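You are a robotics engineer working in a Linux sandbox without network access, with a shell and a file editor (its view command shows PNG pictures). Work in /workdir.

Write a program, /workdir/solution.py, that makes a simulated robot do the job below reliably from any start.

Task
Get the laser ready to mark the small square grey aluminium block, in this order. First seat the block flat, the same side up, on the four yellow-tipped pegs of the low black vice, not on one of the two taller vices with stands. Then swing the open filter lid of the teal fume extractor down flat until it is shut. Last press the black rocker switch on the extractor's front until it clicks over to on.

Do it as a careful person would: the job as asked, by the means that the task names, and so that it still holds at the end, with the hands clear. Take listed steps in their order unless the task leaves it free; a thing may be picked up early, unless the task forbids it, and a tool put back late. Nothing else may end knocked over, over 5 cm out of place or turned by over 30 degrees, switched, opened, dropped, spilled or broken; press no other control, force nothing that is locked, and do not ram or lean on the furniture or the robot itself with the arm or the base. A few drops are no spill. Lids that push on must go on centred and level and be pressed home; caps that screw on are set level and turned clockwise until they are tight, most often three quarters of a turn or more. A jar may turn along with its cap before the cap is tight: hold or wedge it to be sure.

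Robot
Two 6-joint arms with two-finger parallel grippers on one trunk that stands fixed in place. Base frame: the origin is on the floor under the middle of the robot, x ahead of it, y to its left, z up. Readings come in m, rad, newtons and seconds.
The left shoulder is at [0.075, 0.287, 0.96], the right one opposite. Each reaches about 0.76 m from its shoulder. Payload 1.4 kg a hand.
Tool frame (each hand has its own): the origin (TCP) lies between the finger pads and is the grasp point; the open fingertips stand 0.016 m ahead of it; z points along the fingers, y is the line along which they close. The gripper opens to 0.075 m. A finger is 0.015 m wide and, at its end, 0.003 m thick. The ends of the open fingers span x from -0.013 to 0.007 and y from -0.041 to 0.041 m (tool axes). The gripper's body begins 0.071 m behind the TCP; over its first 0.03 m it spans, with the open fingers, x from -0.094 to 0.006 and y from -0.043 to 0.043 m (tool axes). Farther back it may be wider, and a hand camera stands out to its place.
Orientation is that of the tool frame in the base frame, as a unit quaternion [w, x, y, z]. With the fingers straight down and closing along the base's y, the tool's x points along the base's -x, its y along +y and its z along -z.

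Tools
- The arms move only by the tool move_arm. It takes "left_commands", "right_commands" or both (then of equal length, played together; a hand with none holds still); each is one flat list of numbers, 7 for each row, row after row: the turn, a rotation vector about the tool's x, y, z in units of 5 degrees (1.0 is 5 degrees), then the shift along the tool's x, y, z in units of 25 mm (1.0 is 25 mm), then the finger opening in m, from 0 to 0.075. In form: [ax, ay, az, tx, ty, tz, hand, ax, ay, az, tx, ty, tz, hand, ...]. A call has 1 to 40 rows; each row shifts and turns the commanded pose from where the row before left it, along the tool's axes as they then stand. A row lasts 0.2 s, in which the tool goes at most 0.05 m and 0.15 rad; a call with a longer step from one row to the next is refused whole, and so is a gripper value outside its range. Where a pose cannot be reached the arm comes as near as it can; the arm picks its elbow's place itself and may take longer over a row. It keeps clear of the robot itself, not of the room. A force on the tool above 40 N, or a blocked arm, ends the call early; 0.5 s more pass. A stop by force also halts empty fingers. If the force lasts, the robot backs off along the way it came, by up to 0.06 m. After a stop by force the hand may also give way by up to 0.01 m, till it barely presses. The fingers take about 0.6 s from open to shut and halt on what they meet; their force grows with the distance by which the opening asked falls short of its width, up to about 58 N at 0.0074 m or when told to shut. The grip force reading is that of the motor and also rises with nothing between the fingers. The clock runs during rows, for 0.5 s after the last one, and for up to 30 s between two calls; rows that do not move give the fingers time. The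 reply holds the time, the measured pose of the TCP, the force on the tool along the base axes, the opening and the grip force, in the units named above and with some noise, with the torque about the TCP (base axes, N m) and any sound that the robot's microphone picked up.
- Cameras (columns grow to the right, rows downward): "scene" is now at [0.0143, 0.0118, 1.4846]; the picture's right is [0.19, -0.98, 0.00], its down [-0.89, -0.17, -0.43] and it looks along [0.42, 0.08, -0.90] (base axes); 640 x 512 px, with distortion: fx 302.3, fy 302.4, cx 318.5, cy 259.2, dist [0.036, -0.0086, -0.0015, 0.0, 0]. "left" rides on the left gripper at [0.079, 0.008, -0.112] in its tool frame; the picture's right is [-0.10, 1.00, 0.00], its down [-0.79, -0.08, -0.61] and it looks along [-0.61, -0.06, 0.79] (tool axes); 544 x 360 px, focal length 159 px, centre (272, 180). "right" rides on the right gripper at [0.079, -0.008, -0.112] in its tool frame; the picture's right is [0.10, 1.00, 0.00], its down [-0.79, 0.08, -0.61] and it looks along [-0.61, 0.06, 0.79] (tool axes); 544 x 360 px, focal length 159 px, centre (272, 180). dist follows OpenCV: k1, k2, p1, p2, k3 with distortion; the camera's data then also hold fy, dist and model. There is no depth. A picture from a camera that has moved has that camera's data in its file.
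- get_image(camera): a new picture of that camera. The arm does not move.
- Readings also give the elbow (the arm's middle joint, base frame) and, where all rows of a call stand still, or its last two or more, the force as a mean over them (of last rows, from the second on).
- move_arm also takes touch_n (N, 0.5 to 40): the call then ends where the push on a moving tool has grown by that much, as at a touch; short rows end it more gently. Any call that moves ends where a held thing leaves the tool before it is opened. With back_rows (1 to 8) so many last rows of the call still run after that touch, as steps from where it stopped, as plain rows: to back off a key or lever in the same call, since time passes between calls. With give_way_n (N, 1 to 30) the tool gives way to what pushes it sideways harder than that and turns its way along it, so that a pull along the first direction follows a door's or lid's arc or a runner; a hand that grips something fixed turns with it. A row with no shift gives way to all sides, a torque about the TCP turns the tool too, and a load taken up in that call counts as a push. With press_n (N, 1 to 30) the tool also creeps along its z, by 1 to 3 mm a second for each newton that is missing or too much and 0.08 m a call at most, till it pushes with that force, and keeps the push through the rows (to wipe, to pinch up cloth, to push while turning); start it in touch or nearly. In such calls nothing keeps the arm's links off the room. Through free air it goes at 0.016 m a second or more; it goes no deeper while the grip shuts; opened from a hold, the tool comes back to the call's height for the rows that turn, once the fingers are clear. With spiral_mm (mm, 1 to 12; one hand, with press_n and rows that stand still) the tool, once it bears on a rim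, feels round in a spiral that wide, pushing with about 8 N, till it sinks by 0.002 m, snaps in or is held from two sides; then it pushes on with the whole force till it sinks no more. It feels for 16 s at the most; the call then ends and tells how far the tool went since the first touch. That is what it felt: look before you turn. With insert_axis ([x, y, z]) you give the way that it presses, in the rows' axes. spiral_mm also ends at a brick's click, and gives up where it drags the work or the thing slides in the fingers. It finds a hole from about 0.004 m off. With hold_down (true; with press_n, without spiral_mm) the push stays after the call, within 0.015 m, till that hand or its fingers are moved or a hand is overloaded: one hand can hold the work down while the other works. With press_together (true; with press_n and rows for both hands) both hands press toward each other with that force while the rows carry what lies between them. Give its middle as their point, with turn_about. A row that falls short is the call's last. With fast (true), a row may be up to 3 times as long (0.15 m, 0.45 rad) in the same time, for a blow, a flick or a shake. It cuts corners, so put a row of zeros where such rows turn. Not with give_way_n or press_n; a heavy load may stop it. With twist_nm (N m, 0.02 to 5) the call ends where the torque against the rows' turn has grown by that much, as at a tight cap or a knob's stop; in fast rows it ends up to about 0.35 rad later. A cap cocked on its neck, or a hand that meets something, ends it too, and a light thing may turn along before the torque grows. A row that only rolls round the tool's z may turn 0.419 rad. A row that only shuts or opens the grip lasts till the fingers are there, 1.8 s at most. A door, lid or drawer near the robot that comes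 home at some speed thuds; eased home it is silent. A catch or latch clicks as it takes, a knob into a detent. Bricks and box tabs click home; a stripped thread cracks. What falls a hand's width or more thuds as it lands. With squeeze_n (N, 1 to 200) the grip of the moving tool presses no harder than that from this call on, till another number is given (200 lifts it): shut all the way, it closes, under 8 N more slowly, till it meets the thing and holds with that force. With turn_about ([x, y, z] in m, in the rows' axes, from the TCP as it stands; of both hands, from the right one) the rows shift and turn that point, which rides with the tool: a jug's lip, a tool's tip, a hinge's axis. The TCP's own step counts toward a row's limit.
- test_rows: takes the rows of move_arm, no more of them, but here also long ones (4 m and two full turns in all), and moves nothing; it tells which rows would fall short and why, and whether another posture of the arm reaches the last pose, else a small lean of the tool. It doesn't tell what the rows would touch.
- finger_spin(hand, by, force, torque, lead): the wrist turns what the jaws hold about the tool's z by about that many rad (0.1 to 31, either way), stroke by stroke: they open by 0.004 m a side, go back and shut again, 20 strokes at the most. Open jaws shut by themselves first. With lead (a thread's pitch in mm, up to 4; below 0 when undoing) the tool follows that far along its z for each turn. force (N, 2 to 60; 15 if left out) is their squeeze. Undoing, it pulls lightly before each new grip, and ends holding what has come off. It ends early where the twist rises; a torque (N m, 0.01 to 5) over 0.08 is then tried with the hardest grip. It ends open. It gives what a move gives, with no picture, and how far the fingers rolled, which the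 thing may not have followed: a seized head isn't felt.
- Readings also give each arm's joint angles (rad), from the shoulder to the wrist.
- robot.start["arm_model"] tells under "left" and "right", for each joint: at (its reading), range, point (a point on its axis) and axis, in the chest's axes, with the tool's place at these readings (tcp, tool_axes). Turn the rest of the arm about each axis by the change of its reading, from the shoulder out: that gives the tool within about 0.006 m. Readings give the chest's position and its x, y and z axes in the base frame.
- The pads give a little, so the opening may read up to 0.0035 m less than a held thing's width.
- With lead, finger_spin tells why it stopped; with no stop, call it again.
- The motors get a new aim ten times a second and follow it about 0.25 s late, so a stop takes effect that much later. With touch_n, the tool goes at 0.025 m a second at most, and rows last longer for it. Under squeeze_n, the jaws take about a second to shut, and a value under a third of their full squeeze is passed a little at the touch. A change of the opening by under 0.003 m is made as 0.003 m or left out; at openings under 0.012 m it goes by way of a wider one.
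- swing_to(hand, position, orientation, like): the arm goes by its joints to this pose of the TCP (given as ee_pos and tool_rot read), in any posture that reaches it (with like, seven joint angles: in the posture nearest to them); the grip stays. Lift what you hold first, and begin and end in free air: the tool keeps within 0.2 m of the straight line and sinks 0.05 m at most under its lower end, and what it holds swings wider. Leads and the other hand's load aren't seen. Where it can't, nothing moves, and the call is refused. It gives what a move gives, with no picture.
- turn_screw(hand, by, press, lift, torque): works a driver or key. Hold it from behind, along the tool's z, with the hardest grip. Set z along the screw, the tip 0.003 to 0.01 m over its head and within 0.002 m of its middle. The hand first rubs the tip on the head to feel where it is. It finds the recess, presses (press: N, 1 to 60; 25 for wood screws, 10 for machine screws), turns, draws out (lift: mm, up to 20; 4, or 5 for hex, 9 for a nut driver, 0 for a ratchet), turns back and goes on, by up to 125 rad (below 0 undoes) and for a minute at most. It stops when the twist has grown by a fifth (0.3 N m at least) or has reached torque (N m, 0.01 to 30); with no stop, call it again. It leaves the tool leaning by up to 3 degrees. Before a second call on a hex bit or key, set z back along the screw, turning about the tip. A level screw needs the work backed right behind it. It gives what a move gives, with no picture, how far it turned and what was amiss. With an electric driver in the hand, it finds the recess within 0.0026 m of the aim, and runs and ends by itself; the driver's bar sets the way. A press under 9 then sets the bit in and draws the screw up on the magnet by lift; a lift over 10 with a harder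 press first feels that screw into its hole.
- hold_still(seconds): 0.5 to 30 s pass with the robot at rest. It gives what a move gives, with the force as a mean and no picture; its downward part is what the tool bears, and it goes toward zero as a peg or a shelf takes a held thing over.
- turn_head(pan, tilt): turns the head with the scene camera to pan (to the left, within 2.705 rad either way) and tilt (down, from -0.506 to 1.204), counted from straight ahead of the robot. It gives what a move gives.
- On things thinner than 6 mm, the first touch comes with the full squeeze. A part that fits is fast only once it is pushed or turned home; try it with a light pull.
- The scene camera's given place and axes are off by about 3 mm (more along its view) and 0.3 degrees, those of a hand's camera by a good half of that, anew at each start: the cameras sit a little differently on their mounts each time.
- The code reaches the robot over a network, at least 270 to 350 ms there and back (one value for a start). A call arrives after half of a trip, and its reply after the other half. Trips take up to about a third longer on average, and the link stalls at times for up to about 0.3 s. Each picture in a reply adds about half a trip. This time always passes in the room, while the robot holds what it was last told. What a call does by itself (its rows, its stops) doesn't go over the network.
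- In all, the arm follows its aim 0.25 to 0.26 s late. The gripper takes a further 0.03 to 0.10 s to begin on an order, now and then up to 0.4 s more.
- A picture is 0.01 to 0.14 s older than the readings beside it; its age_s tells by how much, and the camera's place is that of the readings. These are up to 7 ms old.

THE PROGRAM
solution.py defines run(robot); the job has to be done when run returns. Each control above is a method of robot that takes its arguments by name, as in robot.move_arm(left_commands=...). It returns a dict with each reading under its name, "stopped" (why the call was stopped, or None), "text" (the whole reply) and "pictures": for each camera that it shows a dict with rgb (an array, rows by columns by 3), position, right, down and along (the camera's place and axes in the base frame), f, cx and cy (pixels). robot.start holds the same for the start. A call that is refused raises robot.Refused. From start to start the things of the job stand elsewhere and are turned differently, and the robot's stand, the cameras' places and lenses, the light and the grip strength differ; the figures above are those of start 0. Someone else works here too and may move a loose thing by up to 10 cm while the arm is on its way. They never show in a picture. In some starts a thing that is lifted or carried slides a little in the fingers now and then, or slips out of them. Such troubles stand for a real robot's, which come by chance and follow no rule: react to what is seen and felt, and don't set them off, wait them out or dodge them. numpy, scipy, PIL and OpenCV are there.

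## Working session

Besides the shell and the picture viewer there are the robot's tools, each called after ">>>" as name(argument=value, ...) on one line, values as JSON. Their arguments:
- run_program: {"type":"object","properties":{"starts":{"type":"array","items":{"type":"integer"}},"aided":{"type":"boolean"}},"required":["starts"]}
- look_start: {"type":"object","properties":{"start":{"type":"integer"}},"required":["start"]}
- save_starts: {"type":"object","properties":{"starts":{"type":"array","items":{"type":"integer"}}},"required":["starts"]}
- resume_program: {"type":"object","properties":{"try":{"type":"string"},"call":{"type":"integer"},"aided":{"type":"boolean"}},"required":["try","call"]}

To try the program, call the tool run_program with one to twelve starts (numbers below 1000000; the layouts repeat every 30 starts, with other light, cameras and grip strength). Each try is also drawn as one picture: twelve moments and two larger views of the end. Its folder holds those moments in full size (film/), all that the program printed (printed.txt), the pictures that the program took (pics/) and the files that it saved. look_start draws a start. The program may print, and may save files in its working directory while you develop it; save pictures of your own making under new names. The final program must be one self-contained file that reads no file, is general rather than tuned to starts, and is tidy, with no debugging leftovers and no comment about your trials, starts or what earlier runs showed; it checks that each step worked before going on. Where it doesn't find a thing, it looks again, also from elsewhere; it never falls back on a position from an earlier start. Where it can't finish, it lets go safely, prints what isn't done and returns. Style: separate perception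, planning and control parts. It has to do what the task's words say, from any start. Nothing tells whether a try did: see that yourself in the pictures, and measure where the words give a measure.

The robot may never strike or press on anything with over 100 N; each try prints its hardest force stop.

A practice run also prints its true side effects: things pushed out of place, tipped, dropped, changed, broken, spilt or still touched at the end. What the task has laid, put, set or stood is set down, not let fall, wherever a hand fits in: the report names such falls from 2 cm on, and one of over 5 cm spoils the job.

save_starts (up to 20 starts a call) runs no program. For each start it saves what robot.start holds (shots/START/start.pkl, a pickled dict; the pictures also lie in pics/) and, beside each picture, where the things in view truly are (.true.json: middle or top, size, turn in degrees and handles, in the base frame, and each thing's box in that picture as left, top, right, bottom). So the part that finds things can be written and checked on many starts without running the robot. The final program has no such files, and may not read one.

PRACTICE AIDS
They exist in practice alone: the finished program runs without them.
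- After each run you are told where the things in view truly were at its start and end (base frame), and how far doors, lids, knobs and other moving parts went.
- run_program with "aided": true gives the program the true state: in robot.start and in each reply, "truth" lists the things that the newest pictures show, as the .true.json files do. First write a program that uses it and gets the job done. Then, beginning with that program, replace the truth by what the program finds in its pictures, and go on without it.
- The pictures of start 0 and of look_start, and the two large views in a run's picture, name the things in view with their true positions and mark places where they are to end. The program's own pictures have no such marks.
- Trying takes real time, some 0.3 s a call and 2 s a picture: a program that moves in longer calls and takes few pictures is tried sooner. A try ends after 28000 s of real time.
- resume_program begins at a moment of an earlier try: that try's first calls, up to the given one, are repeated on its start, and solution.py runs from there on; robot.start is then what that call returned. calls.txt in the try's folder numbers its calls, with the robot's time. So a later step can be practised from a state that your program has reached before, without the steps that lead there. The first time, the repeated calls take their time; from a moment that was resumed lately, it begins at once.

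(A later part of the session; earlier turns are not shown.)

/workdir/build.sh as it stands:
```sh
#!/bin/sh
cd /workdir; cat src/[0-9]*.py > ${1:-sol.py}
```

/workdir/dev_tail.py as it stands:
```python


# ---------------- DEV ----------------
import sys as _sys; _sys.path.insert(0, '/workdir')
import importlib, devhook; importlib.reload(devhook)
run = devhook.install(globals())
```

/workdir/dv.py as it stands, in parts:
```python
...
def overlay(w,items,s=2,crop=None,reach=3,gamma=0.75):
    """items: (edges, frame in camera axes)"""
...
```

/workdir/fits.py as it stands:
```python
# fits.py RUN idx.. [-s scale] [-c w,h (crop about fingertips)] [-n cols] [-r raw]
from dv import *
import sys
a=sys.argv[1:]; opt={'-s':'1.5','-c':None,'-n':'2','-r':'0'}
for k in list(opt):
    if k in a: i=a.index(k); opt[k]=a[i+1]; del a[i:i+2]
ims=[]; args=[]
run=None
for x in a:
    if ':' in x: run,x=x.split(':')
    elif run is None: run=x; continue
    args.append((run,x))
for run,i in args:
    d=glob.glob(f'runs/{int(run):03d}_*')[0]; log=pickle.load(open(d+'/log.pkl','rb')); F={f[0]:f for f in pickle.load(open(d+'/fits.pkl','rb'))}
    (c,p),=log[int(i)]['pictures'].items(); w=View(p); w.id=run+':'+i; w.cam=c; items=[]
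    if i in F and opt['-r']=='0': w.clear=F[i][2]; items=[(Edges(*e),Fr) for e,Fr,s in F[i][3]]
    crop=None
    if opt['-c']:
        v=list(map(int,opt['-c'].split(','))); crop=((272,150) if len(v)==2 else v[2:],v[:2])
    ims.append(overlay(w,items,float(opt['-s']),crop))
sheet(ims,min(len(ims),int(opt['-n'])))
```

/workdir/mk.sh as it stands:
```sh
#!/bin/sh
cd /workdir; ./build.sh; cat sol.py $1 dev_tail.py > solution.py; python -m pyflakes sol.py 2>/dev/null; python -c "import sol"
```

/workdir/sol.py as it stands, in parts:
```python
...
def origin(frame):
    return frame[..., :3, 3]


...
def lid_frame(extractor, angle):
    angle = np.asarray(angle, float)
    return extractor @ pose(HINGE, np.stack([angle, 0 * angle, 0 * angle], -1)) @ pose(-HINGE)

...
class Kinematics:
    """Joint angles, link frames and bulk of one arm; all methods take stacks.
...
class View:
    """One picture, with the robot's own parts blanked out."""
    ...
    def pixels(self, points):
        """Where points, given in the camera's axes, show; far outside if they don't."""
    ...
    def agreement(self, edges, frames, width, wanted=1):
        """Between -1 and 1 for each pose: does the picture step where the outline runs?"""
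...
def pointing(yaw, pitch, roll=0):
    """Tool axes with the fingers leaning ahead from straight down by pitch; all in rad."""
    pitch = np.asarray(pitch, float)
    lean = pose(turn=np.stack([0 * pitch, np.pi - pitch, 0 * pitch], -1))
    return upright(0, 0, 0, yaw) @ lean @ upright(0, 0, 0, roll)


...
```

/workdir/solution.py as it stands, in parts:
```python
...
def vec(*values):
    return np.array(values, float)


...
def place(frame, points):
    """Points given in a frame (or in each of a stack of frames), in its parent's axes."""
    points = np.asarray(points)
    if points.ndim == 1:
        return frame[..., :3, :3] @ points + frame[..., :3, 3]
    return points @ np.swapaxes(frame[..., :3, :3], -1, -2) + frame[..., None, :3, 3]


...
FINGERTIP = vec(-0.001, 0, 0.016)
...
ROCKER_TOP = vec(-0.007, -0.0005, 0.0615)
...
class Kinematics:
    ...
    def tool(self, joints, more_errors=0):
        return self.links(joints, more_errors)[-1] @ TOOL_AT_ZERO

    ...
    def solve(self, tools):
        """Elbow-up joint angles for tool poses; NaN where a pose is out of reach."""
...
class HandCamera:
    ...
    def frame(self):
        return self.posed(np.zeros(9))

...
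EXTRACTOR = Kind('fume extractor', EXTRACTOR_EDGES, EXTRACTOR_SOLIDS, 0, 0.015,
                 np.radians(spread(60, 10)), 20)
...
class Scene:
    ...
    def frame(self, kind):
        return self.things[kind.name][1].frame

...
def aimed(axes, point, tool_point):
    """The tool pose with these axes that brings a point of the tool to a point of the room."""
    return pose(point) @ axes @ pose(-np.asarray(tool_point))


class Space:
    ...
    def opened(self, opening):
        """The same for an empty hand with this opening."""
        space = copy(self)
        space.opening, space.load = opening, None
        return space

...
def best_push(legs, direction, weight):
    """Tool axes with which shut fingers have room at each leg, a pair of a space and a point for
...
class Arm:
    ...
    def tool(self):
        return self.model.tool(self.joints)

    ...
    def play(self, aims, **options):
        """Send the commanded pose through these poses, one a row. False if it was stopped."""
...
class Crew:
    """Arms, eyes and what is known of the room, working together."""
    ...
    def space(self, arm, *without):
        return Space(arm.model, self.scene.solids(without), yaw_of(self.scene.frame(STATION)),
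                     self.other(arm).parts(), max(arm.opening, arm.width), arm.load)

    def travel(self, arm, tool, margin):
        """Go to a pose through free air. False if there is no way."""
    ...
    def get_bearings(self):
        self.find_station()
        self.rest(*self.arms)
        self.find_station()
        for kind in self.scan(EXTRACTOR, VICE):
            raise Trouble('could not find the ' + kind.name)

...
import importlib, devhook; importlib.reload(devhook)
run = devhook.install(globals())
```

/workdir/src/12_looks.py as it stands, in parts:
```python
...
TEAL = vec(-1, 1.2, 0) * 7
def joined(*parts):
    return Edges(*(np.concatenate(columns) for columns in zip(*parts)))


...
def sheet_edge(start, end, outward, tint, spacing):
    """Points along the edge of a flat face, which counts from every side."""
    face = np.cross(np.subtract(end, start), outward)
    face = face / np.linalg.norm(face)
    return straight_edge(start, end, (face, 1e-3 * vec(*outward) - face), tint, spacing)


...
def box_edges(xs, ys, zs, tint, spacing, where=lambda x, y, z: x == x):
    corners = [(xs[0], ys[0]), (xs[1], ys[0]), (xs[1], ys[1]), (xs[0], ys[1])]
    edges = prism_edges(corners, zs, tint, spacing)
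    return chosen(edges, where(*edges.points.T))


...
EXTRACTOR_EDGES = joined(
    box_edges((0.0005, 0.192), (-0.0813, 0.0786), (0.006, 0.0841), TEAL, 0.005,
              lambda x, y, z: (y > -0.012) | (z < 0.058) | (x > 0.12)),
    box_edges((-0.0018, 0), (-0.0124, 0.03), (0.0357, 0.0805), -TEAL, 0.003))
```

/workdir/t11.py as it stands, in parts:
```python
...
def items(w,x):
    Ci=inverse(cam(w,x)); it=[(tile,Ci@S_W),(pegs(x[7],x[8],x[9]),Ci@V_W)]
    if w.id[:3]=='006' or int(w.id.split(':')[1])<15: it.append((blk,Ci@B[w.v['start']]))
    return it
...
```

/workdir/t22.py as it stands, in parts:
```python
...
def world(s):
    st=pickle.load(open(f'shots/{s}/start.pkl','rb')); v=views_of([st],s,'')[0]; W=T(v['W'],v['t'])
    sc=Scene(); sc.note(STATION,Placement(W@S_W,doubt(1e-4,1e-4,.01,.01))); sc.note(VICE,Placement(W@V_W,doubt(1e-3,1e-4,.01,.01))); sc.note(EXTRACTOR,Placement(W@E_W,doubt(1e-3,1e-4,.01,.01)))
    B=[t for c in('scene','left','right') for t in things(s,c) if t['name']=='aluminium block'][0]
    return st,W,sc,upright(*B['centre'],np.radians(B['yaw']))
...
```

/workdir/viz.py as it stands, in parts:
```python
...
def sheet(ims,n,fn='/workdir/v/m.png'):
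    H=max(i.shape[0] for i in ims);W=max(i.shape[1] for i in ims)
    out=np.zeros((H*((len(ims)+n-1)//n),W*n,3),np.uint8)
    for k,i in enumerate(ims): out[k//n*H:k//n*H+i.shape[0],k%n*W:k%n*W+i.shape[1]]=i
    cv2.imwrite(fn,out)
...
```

```bash
cd /workdir; sed -n '16,135p' runs/011_start0/printed.txt | sed "s/, ('hose', -0.0)//; s/       truth/      /" | cut -c1-150
```

```text
       ok  low vice q 0.92 sup 0.92 len 33 at [424.6 220.6 838. ] yaw -0.2 tilt 0.0 | off [-0.4 -0.4] yaw -0.2 next [0.74 0.67]
<- scan 
-> inspect cpu 4.7
     route 1 room [59.3 34.8]
   9 r rows 9 tool [ 433.6 -181.   993.2] lag [-0.6 -0.1  3.7] [-0.4 -0.1  0.1] F [-1.1, -0.8, 1.8] w 74.9/0N
       [('filter lid', 80.0), ('switch', -12.0), ('hose', 0.0)]
  10 PIC hand oriented True sup [0.79 0.92] len [140.  54.] corr [ 3.4 -3.9 -2.9] [ 1.2  1.7 -2.1]
       ok  fume extractor q 0.93 sup 0.93 len 60 at [ 534.5 -165.9  750. ] yaw -5.4 tilt 0.0 | off [0.4 0.1] 
<- inspect True
push cost 3.262203966205058
     route 3 room [34.7  3.1]
  11 r rows 17 tool [ 467.3 -276.7  900.3] lag [ 1.   0.8 -3.2] [0.  0.6 0.5] F [0.9, -0.1, -0.5] w 0.0/40N
       [('filter lid', 80.0), ('switch', -12.0), ('hose', 0.0)]
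  12 PIC hand oriented True sup [0.8  0.64] len [110.  89.] corr [ 0.2 -3.7  1.7] [0.1 0.4 0.2]
       ok  fume extractor q 0.77 sup 0.77 len 88 at [ 535.3 -167.8  749.9] yaw -5.9 tilt 0.0 | off [ 1.3 -1.8] 
  13 r rows 3 tool [ 491.3 -273.7  892.9] lag [-2.9 -0.8 -2.2] [-0.3  0.2  0.2] F [-3.7, -1.2, 1.8] w 0.0/40N
  14 r rows 1 tool [ 494.7 -272.5  896.3] lag [-3.  -0.9 -0.9] [-0.3  0.   0.1] F [-3.7, -1.9, 2.4] w 0.0/41N
  15 r rows 1 tool [ 494.5 -271.6  893.2] lag [-2.5 -0.6 -1.7] [-0.2  0.  -0. ] F [-3.2, -0.4, 1.7] w 0.0/41N
     settled [ 0.1  0.8 -1.6] [-0.1  0.  -0.1]
       [('filter lid', 80.0), ('switch', -12.0), ('hose', 0.0)]
  16 PIC hand oriented True sup [0.76 0.78] len [95. 98.] corr [ 1.4 -2.6  0.4] [ 0.1 -0.2 -0.1]
       ok  fume extractor q 0.78 sup 0.78 len 98 at [ 535.6 -168.9  750. ] yaw -5.6 tilt 0.1 | off [ 1.5 -2.9] 
  17 r rows 5 tool [ 523.3 -265.7  888.1] lag [-1.9  0.1 -0.1] [-0.  -0.2 -0.4] F [-3.8, -1.5, 2.3] w 0.0/41N
   angle 86.4 r 63.9 force 0.0
  18 r rows 5 tool [ 522.4 -252.5  885.3] lag [-1.2 -3.3  0.3] [ 0.3 -0.  -0.3] F [-1.8, -1.8, 2.3] w 0.0/41N
       [('filter lid', 72.3), ('switch', -12.0)]
   angle 74.6 r 59.7 force 0.0
  20 r rows 4 tool [ 524.  -239.7  884.4] lag [-1.7 -2.2  0.6] [ 0.2 -0.  -0.3] F [-1.1, -1.1, 4.1] w 0.0/40N
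       [('filter lid', 59.5), ('switch', -12.0)]
   angle 62.2 r 60.3 force 0.0
  22 r rows 4 tool [ 525.1 -226.5  878.9] lag [-1.2 -0.8  0.4] [ 0.1  0.1 -0.3] F [-3.1, -2.1, 2.4] w 0.0/41N
       [('filter lid', 43.4), ('switch', -12.0), ('hose', 0.0)]
   angle 48.4 r 59.5 force 0.0
  24 r rows 4 tool [ 526.2 -215.1  870.7] lag [-1.5 -1.6  0.2] [-0.   0.1 -0.4] F [-3.4, -0.9, 1.6] w 0.0/41N
       [('filter lid', 28.0), ('switch', -12.0), ('hose', 0.0)]
   angle 34.8 r 58.9 force 0.0
  26 r rows 3 tool [ 527.2 -208.4  864.3] lag [-1.4 -1.  -0.2] [-0.1  0.2 -0.5] F [-2.5, -1.1, 1.8] w 0.0/41N
       [('filter lid', 18.2), ('switch', -12.0), ('hose', 0.0)]
   angle 25.7 r 59.2 force 0.0
  28 r rows 2 tool [ 527.1 -208.2  863.1] lag [-1.3 -0.6  0. ] [-0.   0.1 -0.4] F [-2.7, -1.8, 3.7] w 0.0/41N
  29 r rows 7 tool [ 473.2 -224.   891.1] lag [ 1.8  1.3 -0.8] [ 0.2 -0.1 -0.1] F [4.0, 2.1, -4.3] w 0.0/41N
       [('filter lid', 16.8), ('switch', -12.0), ('hose', 0.0)]
  30 PIC hand oriented True sup [0.87 0.66] len [159. 114.] corr [ 2.3  4.3 -1.2] [-0.3  0.5  0. ]
       ok  fume extractor q 0.66 sup 0.66 len 114 at [ 534.6 -168.1  750. ] yaw -5.5 tilt 0.1 | off [ 0.5 -2.1] 
push cost 7.231008534466234
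     route 2 room [47.1  9.1]
  31 r rows 17 tool [ 498.5 -192.1  928. ] lag [0.4 0.1 1.2] [-0.5 -0.1 -0.1] F [-4.0, -1.8, -0.8] w 0.0/41N
       [('filter lid', 16.8), ('switch', -12.0), ('hose', 0.0)]
  32 PIC hand oriented True sup [0.78 0.86] len [91. 48.] corr [ 0.3 -0.9 -1.2] [-0.4 -0.5  0.4]
       ok  fume extractor q 0.90 sup 0.90 len 48 at [ 535.2 -166.9  749.9] yaw -5.4 tilt 0.1 | off [ 1.2 -0.9] 
  33 r rows 4 tool [ 513.4 -196.8  902.7] lag [-3.1  0.3 -0.4] [ 0.5 -0.3  0.1] F [-5.8, -1.8, 0.2] w 0.0/41N
  34 r rows 1 tool [ 517.9 -196.8  903.7] lag [-2.1  0.3  0.5] [ 0.3 -0.1  0.1] F [-7.0, -2.4, -0.9] w 0.0/41N
  35 r rows 1 tool [ 517.2 -196.4  903. ] lag [-0.9  0.7  1.7] [ 0.1  0.2 -0. ] F [-0.5, 0.5, 0.8] w 0.0/41N
     settled [0.6 0.3 0.3] [-0.   0.2 -0.2]
       [('filter lid', 16.8), ('switch', -12.0), ('hose', 0.0)]
  36 PIC hand oriented True sup [0.82 0.91] len [86. 52.] corr [ 0.3  1.6 -0.2] [0.1 0.2 0. ]
       ok  fume extractor q 0.91 sup 0.91 len 50 at [ 535.5 -166.5  749.9] yaw -5.6 tilt 0.1 | off [ 1.4 -0.5] 
  37 r rows 5 tool [ 530.8 -201.8  877.6] lag [-4.   0.7  0.1] [ 0.6  0.2 -0.1] F [-5.3, -1.1, -1.1] w 0.0/41N
   angle 30.4 r 61.0 force 0.0
  38 r rows 5 tool [ 533.5 -193.8  866.5] lag [-0.6 -0.2  2.9] [-0.2  0.1 -0.1] F [-1.7, -1.6, 1.1] w 0.0/41N
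       [('filter lid', 15.6), ('switch', -12.0), ('hose', 0.0)]
   angle 17.2 r 60.5 force 0.0
  40 r rows 4 tool [ 536.8 -187.3  857.1] lag [1.9 0.8 5.6] [-0.6  0.   0. ] F [0.1, -1.0, 1.3] w 0.0/41N
       [('filter lid', 4.4), ('switch', -12.0)]
   angle 6.6 r 62.3 force 0.0
  42 r rows 2 tool [ 536.9 -187.5  855.7] lag [1.7 0.5 6.6] [-0.6 -0.1  0.1] F [1.1, 0.2, 3.2] w 0.0/41N
       [('filter lid', 4.1), ('switch', -12.0)]
   angle 5.4 r 61.7 force 1.5
  44 r rows 4 tool [ 536.5 -186.6  854.4] lag [ 9.4  2.8 16.9] [-2.4 -1.3  0.9] F [-2.5, -1.7, 4.6] w 0.0/41N
   press 2 [ 13.2 -22.2  92.3]
       [('filter lid', 3.7), ('switch', -12.0)]
  46 r rows 4 tool [ 535.9 -186.4  853.5] lag [17.7  4.4 26. ] [-4.1 -2.3  1.9] F [1.2, 0.3, 6.6] w 0.0/40N
   press 4 [ 12.7 -22.   91.4]
       [('filter lid', 3.4), ('switch', -12.0)]
  48 r rows 5 tool [ 535.7 -186.4  852.2] lag [29.8  7.2 39.4] [-6.7 -3.7  3.3] F [-3.2, -1.6, 9.4] w 0.0/41N
   press 7 [ 12.4 -22.   90.1]
       [('filter lid', 2.9), ('switch', -12.0)]
   !! 50 move_arm None ['heard: click']
  50 r rows 5 tool [ 536.2 -186.6  849.3] lag [43.1 10.1 49.1] [-9.  -4.9  4.5] F [-4.2, -1.3, 10.7] w 0.0/41N
   press 10 [ 12.8 -22.1  87.1]
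       [('filter lid', -0.0), ('switch', -12.0)]
  52 r rows 15 tool [ 537.6 -186.8  852. ] lag [2.1 0.9 3.2] [-0.3 -0.3  0.3] F [0.7, 0.4, 2.3] w 0.0/41N
  53 r rows 7 tool [ 503.6 -174.6  905.2] lag [ 3.3  1.4 -3.7] [-0.1  0.3 -0. ] F [2.7, 0.3, -1.8] w 0.0/41N
       [('filter lid', -0.0), ('switch', -12.0)]
  54 PIC hand oriented True sup [0.78 0.96] len [86. 32.] corr [ 0.1 -1.6 -0.1] [-0.2 -0.3 -0.1]
       ok  fume extractor q 0.97 sup 0.97 len 34 at [ 535.4 -165.3  749.9] yaw -5.8 tilt 0.1 | off [1.4 0.7] 
-> inspect cpu 7.8
     route None room [ 5.3 36. ]
     route None room [ 5.3 44.1]
<- inspect False
push cost 5.287089460907032
     route 3 room [10.3 13.3]
  55 r rows 18 tool [ 460.4 -157.5  839.4] lag [ 2.6 -1.2  1.2] [-0.2 -0.4  0.1] F [0.5, 0.1, 0.6] w 0.0/40N
       [('filter lid', -0.0), ('switch', -12.0)]
  56 PIC hand oriented True sup [0.6  0.92] len [49. 23.] corr [-0.2  1.8  3.8] [-0.2  1.6 -0.6]
       ok  fume extractor q 0.93 sup 0.93 len 23 at [ 535.5 -164.7  749.9] yaw -5.9 tilt 0.1 | off [1.4 1.2] 
  57 r rows 6 tool [ 485.  -158.5  829.7] lag [-0.7  0.3  2.5] [-0.5 -0.2 -0.1] F [-2.9, -0.2, 2.9] w 0.0/40N
  58 r rows 1 tool [ 486.1 -158.   828.1] lag [-0.7  0.5  1.7] [-0.4 -0.3 -0. ] F [-2.7, -2.3, 0.2] w 0.0/40N
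     settled [0.2 0.5 0.4] [-0.1 -0.2  0.1]
       [('filter lid', -0.0), ('switch', -12.0)]
  59 PIC hand oriented True sup [0.89 0.92] len [23. 20.] corr [-0.4  0.7 -0.6] [ 0.3  0.1 -0.2]
       ok  fume extractor q 0.89 sup 0.91 len 20 at [ 535.8 -165.   750. ] yaw -5.7 tilt 0.1 | off [1.8 1. ] 
  60 r rows 4 tool [ 504.6 -160.6  824.5] lag [-0.   0.4  3.8] [-0.5  0.2  0.4] F [-2.2, -0.3, 2.4] w 0.0/41N
  61 r rows 1 tool [ 504.  -160.9  817.7] lag [-0.6  1.   1. ] [-0.2 -0.2  0.2] F [-1.7, -0.2, -2.0] w 0.0/41N
  62 r rows 1 tool [ 504.3 -161.2  817.2] lag [-0.7  0.3 -2.5] [ 0.4 -0.   0.2] F [-0.8, 0.7, -0.3] w 0.0/41N
     settled [-0.5 -0.3 -3.5] [ 0.6  0.2 -0.2]
       [('filter lid', -0.0), ('switch', -12.0)]
  63 PIC hand oriented True sup [0.96 0.95] len [22. 20.] corr [0.5 0.  0.4] [-0.  -0.   0.1]
       ok  fume extractor q 0.90 sup 0.95 len 19 at [ 535.4 -165.   750. ] yaw -5.0 tilt 0.1 | off [1.3 1. ] 
  64 r rows 1 tool [ 505.  -161.7  818.1] lag [-0.4  0.4 -4.9] [ 0.8  0.  -0.1] F [2.0, -0.5, -3.5] w 0.0/42N
  65 r rows 1 tool [ 504.5 -160.   820.1] lag [ 0.3  1.1 -5. ] [ 0.6  0.1 -0.2] F [1.2, -0.9, -1.6] w 0.0/41N
  66 r rows 1 tool [ 503.2 -162.   819. ] lag [-1.1  0.1 -7.1] [ 0.7  0.  -0.6] F [2.3, -0.1, -3.2] w 0.0/41N
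     settled [-1.1 -0.9 -1.7] [ 0.1 -0.1 -0.2]
  67 r rows 3 tool [ 513.5 -161.7  825.4] lag [-1.7  0.5  0.7] [-0.3 -0.2 -0. ] F [-2.8, 0.0, 1.4] w 0.0/41N
  68 r rows 3 tool [ 514.1 -161.1  824.6] lag [0.6 1.2 7.7] [-1.2  0.1  0.8] F [-1.4, -1.2, 3.2] w 0.0/41N
   press 0 [-6.5  0.7 69.3]
       [('filter lid', -0.0), ('switch', -11.8)]
  70 r rows 3 tool [ 517.9 -162.7  826.4] lag [-0.5  1.9  2.7] [-0.3  0.2  0.2] F [-0.6, 0.1, -0.6] w 0.0/41N
   press 2 [-2.5 -0.7 71.2]
       [('filter lid', -0.0), ('switch', -11.7)]
```

```bash
cd /workdir; cat > x_fric.py <<'E'

def run(robot):
    crew=Crew(robot); crew.get_bearings(); sc=crew.scene; arm=crew.arms[1]
    E=sc.frame(EXTRACTOR); sp=crew.space(arm).opened(0); arm.opening=0
    P=best_push([(sp,place(E,ROCKER_TOP-(0.004,0,0)))],E[:3,0],40)
    crew.travel(arm,aimed(P.axes,place(E,ROCKER_TOP+(-0.08,-0.02,0.07)),FINGERTIP),0.012)
    q0=arm.as_read.solve(arm.aim); out=[]; sg=vec(1,1,-1,1,1,1)
    seq=[(d,1) for d in list(range(0,25,3))+list(range(21,-25,-3))+list(range(-21,25,3))]+[(d,1) for d in (12,0,-12,-24,-12,0,12,24)]+[(d,4) for d in (12,0,-12,-24,-12,0,12,24)]+[(24,3)]
    last=0
    for d,n in seq:
        arm.play(list(arm.as_read.tool(q0+np.linspace(last,d,n+1)[1:,None]*1e-3*sg))); last=d
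        out.append((d,n,(arm.as_read.solve(arm.reading)-q0)*1000*sg))
    pickle.dump(out,open('fric.pkl','wb'))
import pickle
E
./mk.sh x_fric.py; sed -i 's/^run = devhook.install(globals())//' solution.py
```

```text
(no output)
```

>>> run_program(starts=[0,2])

```text
start 0: the program ran to its end; ended at 95 s after 67 calls; force stops 0; side effects: none; picture: runs/012_start0/film.png
truly, at the start (base frame, m): aluminium block middle [0.358, 0.334, 0.76], turned 75.0 degrees; flat peg vice pegs top [0.42, 0.224, 0.824], turned -90.0 degrees; extractor filter lid middle [0.57, -0.251, 0.854], turned to 80.0 degrees (shut 0.0, open 88.0); extractor switch middle [0.526, -0.163, 0.804], turned to -12.0 degrees (shut -12.0, open 12.0); lens cap middle [0.472, 0.129, 1.09], turned -90.0 degrees; flat peg vice screw middle [0.42, 0.177, 0.802], turned to 0.0 degrees (shut 0.0, open 360.0); key strap middle [0.494, -0.297, 1.098]; flat peg vice jaw middle [0.42, 0.204, 0.811], slid to -0.0 (shut -0.018, open 0.002); mouse menu button middle [0.433, -0.154, 0.775], slid to -0.0 (shut 0.0, open 0.001); mouse click button middle [0.436, -0.177, 0.775], slid to -0.0 (shut 0.0, open 0.001); flat peg vice middle [0.42, 0.222, 0.811], turned -90.0 degrees; laser key middle [0.472, -0.35, 1.113], turned to -0.0 degrees (shut 0.0, open 90.0); wireless mouse middle [0.453, -0.164, 0.767], turned -83.0 degrees; wooden stick middle [0.439, -0.082, 0.753], turned -90.0 degrees; long hex key middle [0.454, -0.097, 0.752], turned -90.0 degrees; white backing tile middle [0.492, 0.156, 0.78], turned -90.0 degrees
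truly, at the end (base frame, m): aluminium block middle [0.358, 0.334, 0.76], turned 75.0 degrees; flat peg vice pegs top [0.42, 0.224, 0.824], turned -90.0 degrees; extractor filter lid middle [0.57, -0.251, 0.854], turned to 80.0 degrees (shut 0.0, open 88.0); extractor switch middle [0.526, -0.163, 0.804], turned to -12.0 degrees (shut -12.0, open 12.0); mouse click button middle [0.436, -0.177, 0.775], slid to -0.0 (shut 0.0, open 0.001); mouse menu button middle [0.433, -0.154, 0.775], slid to -0.0 (shut 0.0, open 0.001); mouse wheel middle [0.429, -0.167, 0.772], turned to -0.0 degrees (shut 0.0, open 360.0); wireless mouse middle [0.453, -0.164, 0.767], turned -83.0 degrees; short hex key middle [0.467, -0.102, 0.752], turned -90.0 degrees; long hex key middle [0.454, -0.097, 0.752], turned -90.0 degrees; wooden stick middle [0.439, -0.082, 0.753], turned -90.0 degrees; grey used filter middle [0.583, -0.212, 0.791], turned -95.0 degrees; extractor hose middle [0.62, -0.156, 0.902], turned to 0.0 degrees (shut -25.0, open 22.0); tray side clamp middle [0.491, 0.309, 0.976], slid to 0.0 (shut 0.0, open 0.064); fume extractor middle [0.626, -0.172, 0.792], turned -95.0 degrees; laptop tray middle [0.532, 0.512, 0.985], turned to -0.0 degrees (shut 0.0, open 40.0)
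truly, parts that move: extractor filter lid turns from 0 (shut) to 88 (open) degrees: 80 at the start, 80 to 80 on the way, 80 at the end; extractor switch turns from -12 (shut) to 12 (open) degrees: -12 at the start, -12 to -12 on the way, -12 at the end; flat peg vice screw turns from 0 (shut) to 360 (open) degrees: 0 at the start, 0 to 0 on the way, 0 at the end; flat peg vice jaw slides from -18 (shut) to 2 (open) mm: -0 at the start, -0 to -0 on the way, -0 at the end; mouse menu button slides from 0 (shut) to 1 (open) mm: -0 at the start, -0 to -0 on the way, -0 at the end; mouse click button slides from 0 (shut) to 1 (open) mm: -0 at the start, -0 to -0 on the way, -0 at the end; laser key turns from 0 (shut) to 90 (open) degrees: -0 at the start, -0 to -0 on the way, -0 at the end; tray side clamp slides from 0 (shut) to 64 (open) mm: 0 at the start, 0 to 0 on the way, 0 at the end

start 2: the program ran to its end; ended at 85 s after 67 calls; force stops 0; side effects: none; picture: runs/012_start2/film.png
truly, at the start (base frame, m): aluminium block middle [0.507, 0.371, 0.76], turned 6.0 degrees; flat peg vice pegs top [0.47, 0.224, 0.824], turned -90.0 degrees; extractor filter lid middle [0.62, -0.251, 0.854], turned to 80.0 degrees (shut 0.0, open 88.0); extractor switch middle [0.576, -0.163, 0.804], turned to -12.0 degrees (shut -12.0, open 12.0); white plastic block middle [0.431, 0.468, 0.757], turned -90.0 degrees; mouse menu button middle [0.483, -0.154, 0.775], slid to -0.0 (shut 0.0, open 0.001); mouse click button middle [0.486, -0.177, 0.775], slid to -0.0 (shut 0.0, open 0.001); lens locker door middle [0.506, 0.517, 0.827], turned to 0.0 degrees (shut 0.0, open 100.0); tray side clamp middle [0.541, 0.309, 0.976], slid to 0.0 (shut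 0.0, open 0.064); wireless mouse middle [0.503, -0.164, 0.767], turned -83.0 degrees; key strap middle [0.544, -0.297, 1.098]; wooden stick middle [0.489, -0.082, 0.753], turned -90.0 degrees; laptop tray middle [0.582, 0.512, 0.985], turned to -0.0 degrees (shut 0.0, open 40.0); long hex key middle [0.504, -0.097, 0.752], turned -90.0 degrees; laser key middle [0.522, -0.35, 1.113], turned to -0.0 degrees (shut 0.0, open 90.0); flat peg vice middle [0.47, 0.222, 0.811], turned -90.0 degrees
truly, at the end (base frame, m): aluminium block middle [0.507, 0.371, 0.76], turned 6.0 degrees; flat peg vice pegs top [0.47, 0.224, 0.824], turned -90.0 degrees; extractor filter lid middle [0.62, -0.251, 0.854], turned to 80.0 degrees (shut 0.0, open 88.0); extractor switch middle [0.576, -0.163, 0.804], turned to -12.0 degrees (shut -12.0, open 12.0); mouse click button middle [0.486, -0.177, 0.775], slid to -0.0 (shut 0.0, open 0.001); mouse menu button middle [0.483, -0.154, 0.775], slid to -0.0 (shut 0.0, open 0.001); mouse wheel middle [0.479, -0.167, 0.772], turned to -0.0 degrees (shut 0.0, open 360.0); wireless mouse middle [0.503, -0.164, 0.767], turned -83.0 degrees; short hex key middle [0.517, -0.102, 0.752], turned -90.0 degrees; long hex key middle [0.504, -0.097, 0.752], turned -90.0 degrees; wooden stick middle [0.489, -0.082, 0.753], turned -90.0 degrees; grey used filter middle [0.633, -0.212, 0.791], turned -95.0 degrees; extractor hose middle [0.67, -0.156, 0.902], turned to 0.0 degrees (shut -25.0, open 22.0); fume extractor middle [0.676, -0.172, 0.792], turned -95.0 degrees; key strap middle [0.544, -0.297, 1.098]; glasses case lid middle [0.727, -0.016, 0.821], turned to -0.0 degrees (shut 0.0, open 95.0)
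truly, parts that move: extractor filter lid turns from 0 (shut) to 88 (open) degrees: 80 at the start, 80 to 80 on the way, 80 at the end; extractor switch turns from -12 (shut) to 12 (open) degrees: -12 at the start, -12 to -12 on the way, -12 at the end; mouse menu button slides from 0 (shut) to 1 (open) mm: -0 at the start, -0 to -0 on the way, -0 at the end; mouse click button slides from 0 (shut) to 1 (open) mm: -0 at the start, -0 to -0 on the way, -0 at the end; lens locker door turns from 0 (shut) to 100 (open) degrees: 0 at the start, 0 to 0 on the way, 0 at the end; tray side clamp slides from 0 (shut) to 64 (open) mm: 0 at the start, 0 to 0 on the way, 0 at the end; laptop tray turns from 0 (shut) to 40 (open) degrees: -0 at the start, -0 to -0 on the way, -0 at the end; laser key turns from 0 (shut) to 90 (open) degrees: -0 at the start, -0 to -0 on the way, -0 at the end
```

```bash
cd /workdir; python - <<'E'
import pickle,numpy as np
np.set_printoptions(precision=1,suppress=True,linewidth=200,sign=' ',floatmode='fixed')
A=pickle.load(open('runs/012_start0/fric.pkl','rb'));B=pickle.load(open('runs/012_start2/fric.pkl','rb'))
for (d,n,a),(_,_,b) in zip(A,B): print('%3d %d'%(d,n),' '.join('%5.1f'%v for v in a),'|',' '.join('%5.1f'%v for v in b))
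E
```

```text
  0 1  -2.2   1.3   3.7  -0.9  -5.5  -7.0 |  -4.6  -8.4   4.8   7.8  -9.6  -1.7
  3 1   1.9  -1.1   3.8   3.0  -2.7  -6.2 |   1.0   0.5   4.4   4.1  -2.3  -1.5
  6 1   2.9   9.2   3.1  -1.9  -3.1   3.8 |   0.8   5.5   3.9   1.5  -4.1   0.2
  9 1   5.4  11.5   3.6   0.4   0.0   3.7 |   8.7   6.8   5.4   1.3   7.8   1.4
 12 1   8.6  16.3   3.9  -5.6   3.0   6.2 |   9.2   7.3   5.5   7.8   6.8   8.0
 15 1  13.9  17.5   7.1  -4.1  10.1   8.3 |   9.7  11.2   9.8   8.2   7.3   8.2
 18 1  20.2  25.2  10.9  -4.0  18.2   8.8 |  10.0  12.2   9.9   9.2   5.3   8.6
 21 1  23.2  26.2  12.1  -1.1  20.1  13.0 |  16.7  18.3  12.1   8.2   9.3  11.6
 24 1  22.2  24.9  17.1  19.4  18.1  21.1 |  23.2  17.1  16.0  22.7  17.7  14.9
 21 1  21.1  25.2  17.4  18.1  18.4  19.3 |  20.9  18.0  16.8  20.1  17.5  15.5
 18 1  21.1  24.6  18.6  21.0  19.1  21.0 |  20.8  17.9  17.1  20.5  16.6  19.4
 15 1  17.0  21.1  17.4  18.0  16.1  17.2 |  16.9  15.1  17.5  24.5  14.1  17.6
 12 1  17.0  21.1  17.4  18.0  16.1  17.2 |  15.0  17.3  16.9  14.7  13.2  14.3
  9 1  15.5  11.2  17.2  17.7  16.4  19.4 |  12.4  15.6  14.0  16.7  11.2  15.7
  6 1  11.9   9.8  14.5  18.3  15.3  15.3 |  11.5  12.2  10.9  15.6  11.6  14.1
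  3 1   4.8   9.7   7.8   4.6   7.0   3.0 |   8.3   9.8  11.3  15.2   9.5  15.0
  0 1   3.4  10.1   4.9   2.4   6.7   2.2 |   2.3   9.4   9.4  11.9   2.1  -0.2
 -3 1   0.2   8.3   4.8   3.4   3.7   0.7 |   1.9   1.3   6.9  16.1   0.7   0.0
 -6 1  -4.4  -2.7   2.7   5.6  -1.4   1.0 |  -1.0  -2.5   5.7  11.9  -1.5  -1.4
 -9 1  -8.5   1.0  -3.3 -20.5  -7.9  -5.2 |  -3.1  -5.5   0.3  13.7  -1.7  -2.2
-12 1 -10.7  -1.8  -5.9 -17.5 -11.3  -6.0 |  -8.0  -6.1  -7.5  -1.8 -11.7  -5.8
-15 1 -10.5  -3.2  -9.6 -18.0  -8.6  -3.5 |  -9.8  -5.1  -7.8  -3.4 -13.4  -6.5
-18 1 -14.6 -11.2 -10.0 -15.2 -14.9  -6.5 | -11.6 -10.8 -11.3  -9.6 -11.1 -15.6
-21 1 -22.9 -10.9 -12.7 -20.1 -23.4 -16.5 | -15.6 -12.5 -11.3  -7.6 -16.4 -14.0
-24 1 -24.0 -19.6 -16.1 -16.6 -25.4 -16.8 | -17.2 -16.8 -16.0  -8.1 -15.7 -16.2
-21 1 -23.5 -19.0 -16.4 -17.3 -24.9 -16.6 | -16.1 -16.3 -16.0  -8.4 -14.6 -15.7
-18 1 -19.6 -19.0 -16.8 -18.0 -21.9 -16.5 | -14.9 -15.3 -14.9  -8.4 -15.8 -13.7
-15 1 -18.2  -9.5 -16.8 -25.3 -20.6 -17.0 | -14.0 -16.2 -15.1  -7.9 -16.6 -15.8
-12 1 -16.4  -2.6 -16.5 -27.6 -21.3 -17.1 | -12.5 -15.1 -15.0  -8.6 -15.2 -15.3
 -9 1 -11.3  -4.3 -15.6 -21.2 -12.7 -14.9 | -10.9 -13.2 -12.7  -6.7 -12.6 -15.0
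 -6 1  -8.7  -2.5 -13.6 -22.5 -10.3 -12.7 |  -9.1 -16.7  -7.9   3.1 -11.6  -4.9
 -3 1  -6.7   1.6 -10.3 -20.8  -8.5 -12.9 |  -6.6 -10.9  -5.2   0.3  -9.2  -4.0
  0 1  -1.3  11.1  -5.9 -21.4  -0.8  -4.4 |  -1.6  -6.2  -5.5  -2.6  -3.5  -2.4
  3 1   0.5   9.5  -5.8 -17.7  -1.5  -3.3 |   1.9   0.4  -6.0  -6.1  -1.5  -1.1
  6 1   0.8   8.6  -3.4 -14.3  -1.2  -3.2 |   1.5   5.3  -0.2   4.3  -4.3   2.9
  9 1   6.7  21.1  -1.0 -12.6   4.3   9.3 |   5.5   5.1   0.6   4.1   1.7   4.2
 12 1  11.3  17.7   2.5  -6.6   6.0   9.0 |   6.0   8.5   2.6   2.8   2.2   4.4
 15 1  15.2  20.3   6.2  -7.6  11.3   8.9 |  10.0  12.8   7.9   3.1   9.1  12.0
 18 1  18.7  19.1  14.9  15.9  15.2  15.5 |  12.5  13.2   9.6  10.8   8.5  14.8
 21 1  22.1  19.2  15.7  17.3  18.4  17.1 |  12.8  14.9  12.8  11.2   8.2  13.4
 24 1  23.4  18.9  18.3  18.4  20.4  14.9 |  18.2  16.9  18.2  14.5  13.8  18.3
 12 1  16.8  18.4  16.0   6.6  17.2  12.4 |  14.4  15.5  19.7  13.6  11.6  16.8
  0 1   1.9  10.3   3.0  -0.9   0.7   4.3 |   5.8   9.0   8.3  14.2   6.3   6.4
-12 1  -5.6  -7.3  -4.3  -8.0  -5.6  -3.9 |  -7.5  -4.9  -6.4  -0.8  -7.6  -2.6
-24 1 -19.7  -8.2 -22.8 -36.0 -20.0 -21.7 | -20.4 -14.3 -15.9 -12.3 -21.0 -21.2
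-12 1 -14.4  -7.6 -19.0 -25.0 -14.2 -16.4 | -14.7 -15.9 -17.0  -8.0 -17.8 -13.4
  0 1  -3.1  -3.4  -4.5   0.6  -4.0  -0.7 |  -5.8  -4.4  -5.1  -5.2 -11.3  -4.9
 12 1   7.4  14.4   4.1  -5.9   2.6   2.8 |   8.7   3.9   8.0   9.3   6.9   6.3
 24 1  20.3  21.4  15.0  15.7  13.5  20.5 |  19.7  16.9  21.0  27.8  16.5  24.2
 12 4  13.7  16.9  15.6  16.1  12.3  16.8 |  18.6  17.0  20.2  16.8  17.2  13.0
  0 4   7.5   9.6  10.6   7.8  12.0   7.7 |   7.4  11.8  10.6  12.2   9.4  10.7
-12 4 -12.1  -2.0  -4.8 -10.3 -10.9  -2.5 |  -4.2  -1.9  -0.8  -2.1  -1.4  -6.5
-24 4 -19.1 -16.8 -17.0 -22.8 -16.2 -15.3 | -20.4 -13.0 -13.1 -14.1 -22.7 -15.6
-12 4 -13.6 -14.4 -17.1 -14.6 -13.3 -12.3 | -13.5 -18.7 -15.3  -1.2 -18.6 -14.5
  0 4   0.2   1.1 -10.8 -18.0  -2.6  -2.2 |  -3.3 -15.4 -10.9   0.9  -5.1  -3.1
 12 4  11.1  14.3   7.2  11.3   9.2   8.0 |  11.5   5.9   5.9  12.1   8.3  11.7
 24 4  24.6  19.9  18.7  17.9  20.6  19.3 |  21.4  19.2  14.7  17.3  18.1  26.1
 24 3  24.8  19.5  19.2  19.0  20.8  19.4 |  21.7  19.3  14.8  17.5  18.4  26.2
```

```bash
cd /workdir; cat > t32.py <<'E'
from t23 import *
cols=[]
for s in(0,2):
    A=pickle.load(open(f'runs/012_start{s}/fric.pkl','rb'))
    st,W,sc,B=world(s); E=sc.frame(EXTRACTOR); k=Kinematics('right',st)
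    q0=k.solve(aimed(pointing(*np.radians([-7,69,91])),place(E,ROCKER_TOP+(-0.08,-0.02,0.07)),FINGERTIP)); sg=vec(1,1,-1,1,1,1)
    T0=k.tool(q0); c=[]
    for d,n,a in A:
        Ta=k.tool(q0+d*1e-3*sg); Tr=k.tool(q0+a*1e-3*sg)
        c.append(np.r_[(origin(Ta)-origin(T0))*1000,(origin(Tr)-origin(Ta))*1000])
    cols.append(c)
for (d,n,_),a,b in zip(A,*cols): print('%3d %d'%(d,n),' '.join('%5.1f'%v for v in a[:3]),'|',' '.join('%5.1f'%v for v in a[3:]),'|',' '.join('%5.1f'%v for v in b[3:]))
E
python t32.py | sed -n '1,20p;42,60p'
```

```text
  0 1   0.0   0.0   0.0 |   1.1   0.7   0.4 |   1.6   0.3   3.1
  3 1   0.2   0.8  -0.7 |   0.3   0.8   1.2 |   0.5   0.3   1.0
  6 1   0.4   1.6  -1.3 |  -0.4   0.2  -0.6 |   0.0  -0.5   0.2
  9 1   0.6   2.4  -2.0 |  -1.0  -0.3  -1.0 |  -0.4  -0.0   1.1
 12 1   0.8   3.3  -2.7 |  -1.2  -0.4  -0.6 |  -1.1  -0.8   0.6
 15 1   1.0   4.1  -3.3 |  -1.1  -0.1   0.6 |  -0.4  -1.2   1.0
 18 1   1.2   4.9  -4.0 |  -1.2   0.4  -0.3 |  -0.8  -1.7   1.2
 21 1   1.4   5.7  -4.7 |  -1.6   0.4  -0.1 |  -1.3  -0.4   0.6
 24 1   1.6   6.5  -5.4 |  -1.7  -0.6  -1.6 |  -2.0  -0.0   0.1
 21 1   1.4   5.7  -4.7 |  -1.2  -0.1  -2.1 |  -1.1   0.2  -0.2
 18 1   1.2   4.9  -4.0 |  -0.9   0.7  -2.8 |  -0.9   1.2  -0.8
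 15 1   1.0   4.1  -3.3 |  -0.2   0.5  -2.1 |  -0.3   0.9  -1.3
 12 1   0.8   3.3  -2.7 |   0.0   1.4  -2.7 |   0.5   1.4  -1.1
  9 1   0.6   2.4  -2.0 |   1.1   1.9   0.3 |   0.1   1.2  -2.5
  6 1   0.4   1.6  -1.3 |   1.0   1.2  -1.0 |  -0.2   1.4  -2.8
  3 1   0.2   0.8  -0.7 |   0.8   0.4  -1.2 |   0.7   1.5  -2.3
  0 1   0.0   0.0   0.0 |   0.4   0.4  -2.5 |   0.9   1.1  -3.5
 -3 1  -0.2  -0.8   0.7 |   0.9   0.5  -2.9 |   0.6   1.8  -2.7
 -6 1  -0.4  -1.6   1.3 |   1.5   0.5  -0.8 |   1.4   2.0  -1.4
 -9 1  -0.7  -2.4   2.0 |   2.0   0.9   0.8 |   0.3   1.5  -3.2
 12 1   0.8   3.3  -2.7 |   0.7   1.5   0.2 |   1.7   1.9   0.9
  0 1   0.0   0.0   0.0 |   0.1   0.7  -2.5 |   0.2   1.6  -3.9
-12 1  -0.9  -3.2   2.7 |   1.2   2.1   0.2 |   0.0   1.2  -3.2
-24 1  -1.8  -6.4   5.3 |  -0.0   1.0  -2.5 |   0.6   1.3  -3.9
-12 1  -0.9  -3.2   2.7 |  -1.2  -1.1  -1.0 |  -1.4  -0.7  -1.0
  0 1   0.0   0.0   0.0 |  -0.9  -1.0  -0.4 |  -0.5  -0.8   1.0
 12 1   0.8   3.3  -2.7 |  -0.9  -0.6   0.1 |  -0.2  -0.7   2.3
 24 1   1.6   6.5  -5.4 |  -1.7  -0.6  -0.3 |  -0.4  -0.9   1.0
 12 4   0.8   3.3  -2.7 |   0.3   0.8  -1.4 |   1.0   2.6  -0.4
  0 4   0.0   0.0   0.0 |   1.4   1.7  -1.5 |   0.8   2.0  -3.6
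-12 4  -0.9  -3.2   2.7 |   1.5   0.4  -1.4 |   1.3   2.2  -2.4
-24 4  -1.8  -6.4   5.3 |   1.3   1.2  -0.3 |   1.5   1.9  -2.9
-12 4  -0.9  -3.2   2.7 |  -1.0  -0.9  -0.1 |  -1.5  -0.1  -0.9
  0 4   0.0   0.0   0.0 |  -2.0  -0.4   0.2 |  -2.1  -1.4   2.4
 12 4   0.8   3.3  -2.7 |  -1.6  -0.6  -2.4 |  -1.5  -0.1   0.5
 24 4   1.6   6.5  -5.4 |  -1.1   0.4   1.0 |  -1.7  -0.9   0.5
 24 3   1.6   6.5  -5.4 |  -1.0   0.5   1.1 |  -1.7  -0.8   0.5
```

```bash
cd /workdir; python fits.py 11 10 12 30 32 36 54 56 90 88 -s 1.8 -c 300,220,272,190 -n 3 -r 1
```

```text
(no output)
```

View /workdir/v/m.png

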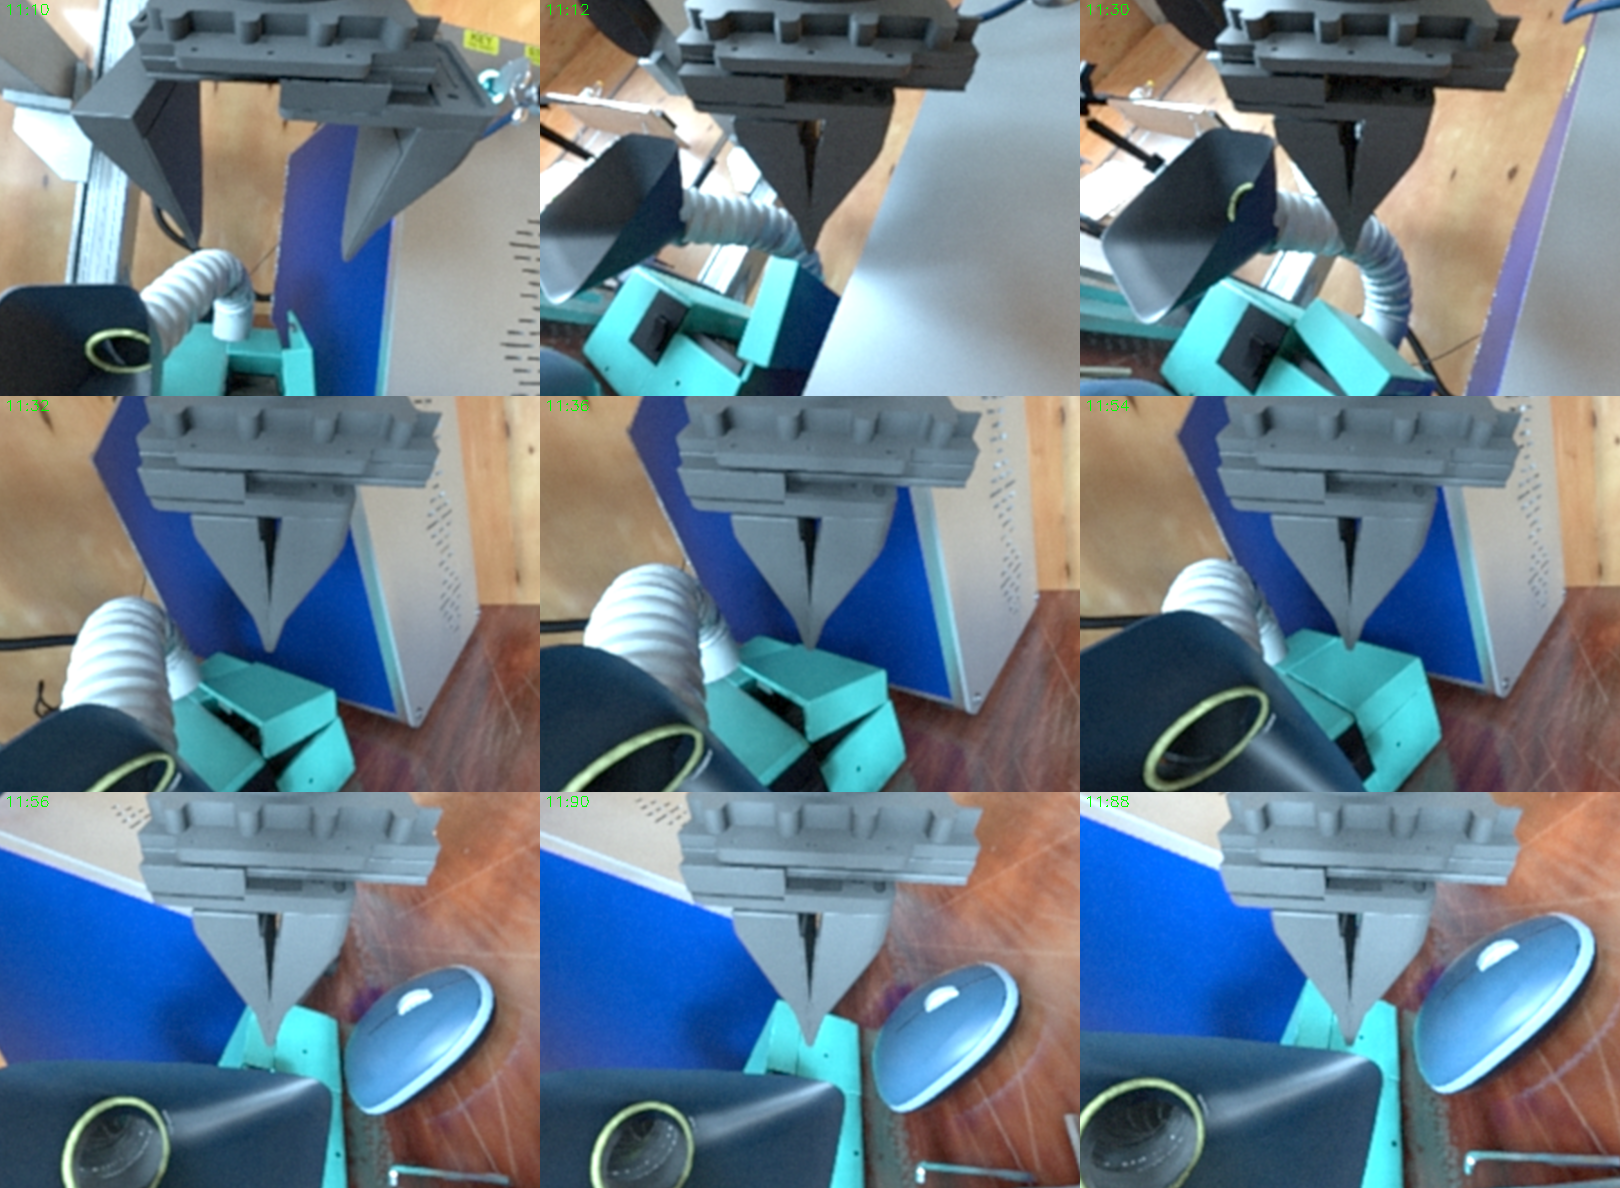

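```bash
cd /workdir; cat >> src/12_looks.py <<'E'
LID_EDGES = joined(
    box_edges((-0.001, 0.107), (-0.081, -0.0125), (0.0615, 0.0845), TEAL, 0.004,
              lambda x, y, z: (y < -0.013) & (z > 0.062) & ((x < 0) | (z > 0.084))),
    sheet_edge((-0.001, -0.081, 0.0615), (-0.001, -0.0125, 0.0615), (0, 0, -1), TEAL, 0.004),
    sheet_edge((-0.001, -0.0125, 0.0615), (-0.001, -0.0125, 0.0845), (0, 1, 0), TEAL, 0.004),
    box_edges((-0.001, 0.107), (-0.081, -0.0125), (0.081, 0.0845), TEAL, 0.004,
              lambda x, y, z: (y > -0.013) & (x > 0)))
E
./build.sh; cat > t33.py <<'E'
from dv import *
import sys
np.set_printoptions(precision=2,suppress=True,linewidth=220)
ims=[]
for a in sys.argv[1:]:
    run,i=a.split(':'); d=glob.glob(f'runs/{int(run):03d}_*')[0]; log=pickle.load(open(d+'/log.pkl','rb')); F={f[0]:f for f in pickle.load(open(d+'/fits.pkl','rb'))}
    (c,p),=log[int(i)]['pictures'].items(); w=View(p); w.id=a; w.cam=c; w.clear=F[i][2]
    E=[Fr for e,Fr,s in F[i][3] if len(e[0])==len(EXTRACTOR_EDGES.points)][-1]
    tr=[t['now'] for t in log[int(i)].get('truth',[]) if t['name']=='extractor filter lid']
    an=np.radians(np.arange(0,92,1.)); sc=w.agreement(LID_EDGES,lid_frame(E,an),1.5,5)
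    print(a,tr,'best',sc.argmax(),'%.2f'%sc.max(),sc[:8],sc[8::8])
    ims.append(overlay(w,[(LID_EDGES,lid_frame(E,np.radians(tr[0] if tr else sc.argmax())))],3,(w.pixels(place(E,(0.02,-0.04,0.09))),(150,130))))
sheet(ims,4)
E
python t33.py 11:8 11:10 11:12 11:16 11:30 11:32 11:36 11:54
```

```text
11:8 [80.0] best 82 0.70 [-0.52 -0.51 -0.51 -0.5  -0.49 -0.48 -0.47 -0.45] [-0.43 -0.18 -0.04  0.04  0.08  0.12  0.29  0.22  0.21  0.67  0.42]
11:10 [80.0] best 80 0.81 [-0.46 -0.45 -0.45 -0.42 -0.39 -0.35 -0.32 -0.3 ] [-0.27 -0.12  0.01  0.08  0.15  0.17  0.17  0.13  0.37  0.81  0.43]
11:12 [80.0] best 86 0.38 [-0.39 -0.4  -0.4  -0.37 -0.32 -0.23 -0.12 -0.  ] [ 0.06 -0.1  -0.01 -0.09 -0.04 -0.14 -0.14 -0.03  0.09  0.3   0.36]
11:16 [80.0] best 81 0.42 [-0.41 -0.43 -0.42 -0.37 -0.22 -0.07  0.    0.04] [ 0.05 -0.02  0.06  0.07  0.02 -0.02 -0.22 -0.09  0.12  0.4   0.33]
11:30 [16.8] best 18 0.61 [-0.17 -0.17 -0.15 -0.13 -0.09 -0.04  0.01  0.04] [ 0.07  0.58  0.37  0.21  0.07  0.06  0.05  0.12  0.13 -0.04 -0.06]
11:32 [16.8] best 17 0.65 [-0.14 -0.12 -0.11 -0.08 -0.05 -0.01  0.04  0.1 ] [ 0.16  0.64  0.31  0.45  0.41  0.21  0.08  0.06 -0.01  0.02  0.03]
11:36 [16.8] best 18 0.65 [-0.19 -0.18 -0.16 -0.13 -0.1  -0.06 -0.01  0.05] [ 0.1   0.62  0.28  0.42  0.34  0.18  0.07 -0.02 -0.01 -0.    0.01]
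11:54 [-0.0] best 4 0.52 [0.25 0.35 0.44 0.49 0.52 0.51 0.48 0.42] [ 0.37  0.31  0.29  0.31  0.19  0.08  0.04 -0.05 -0.01 -0.    0.01]
```

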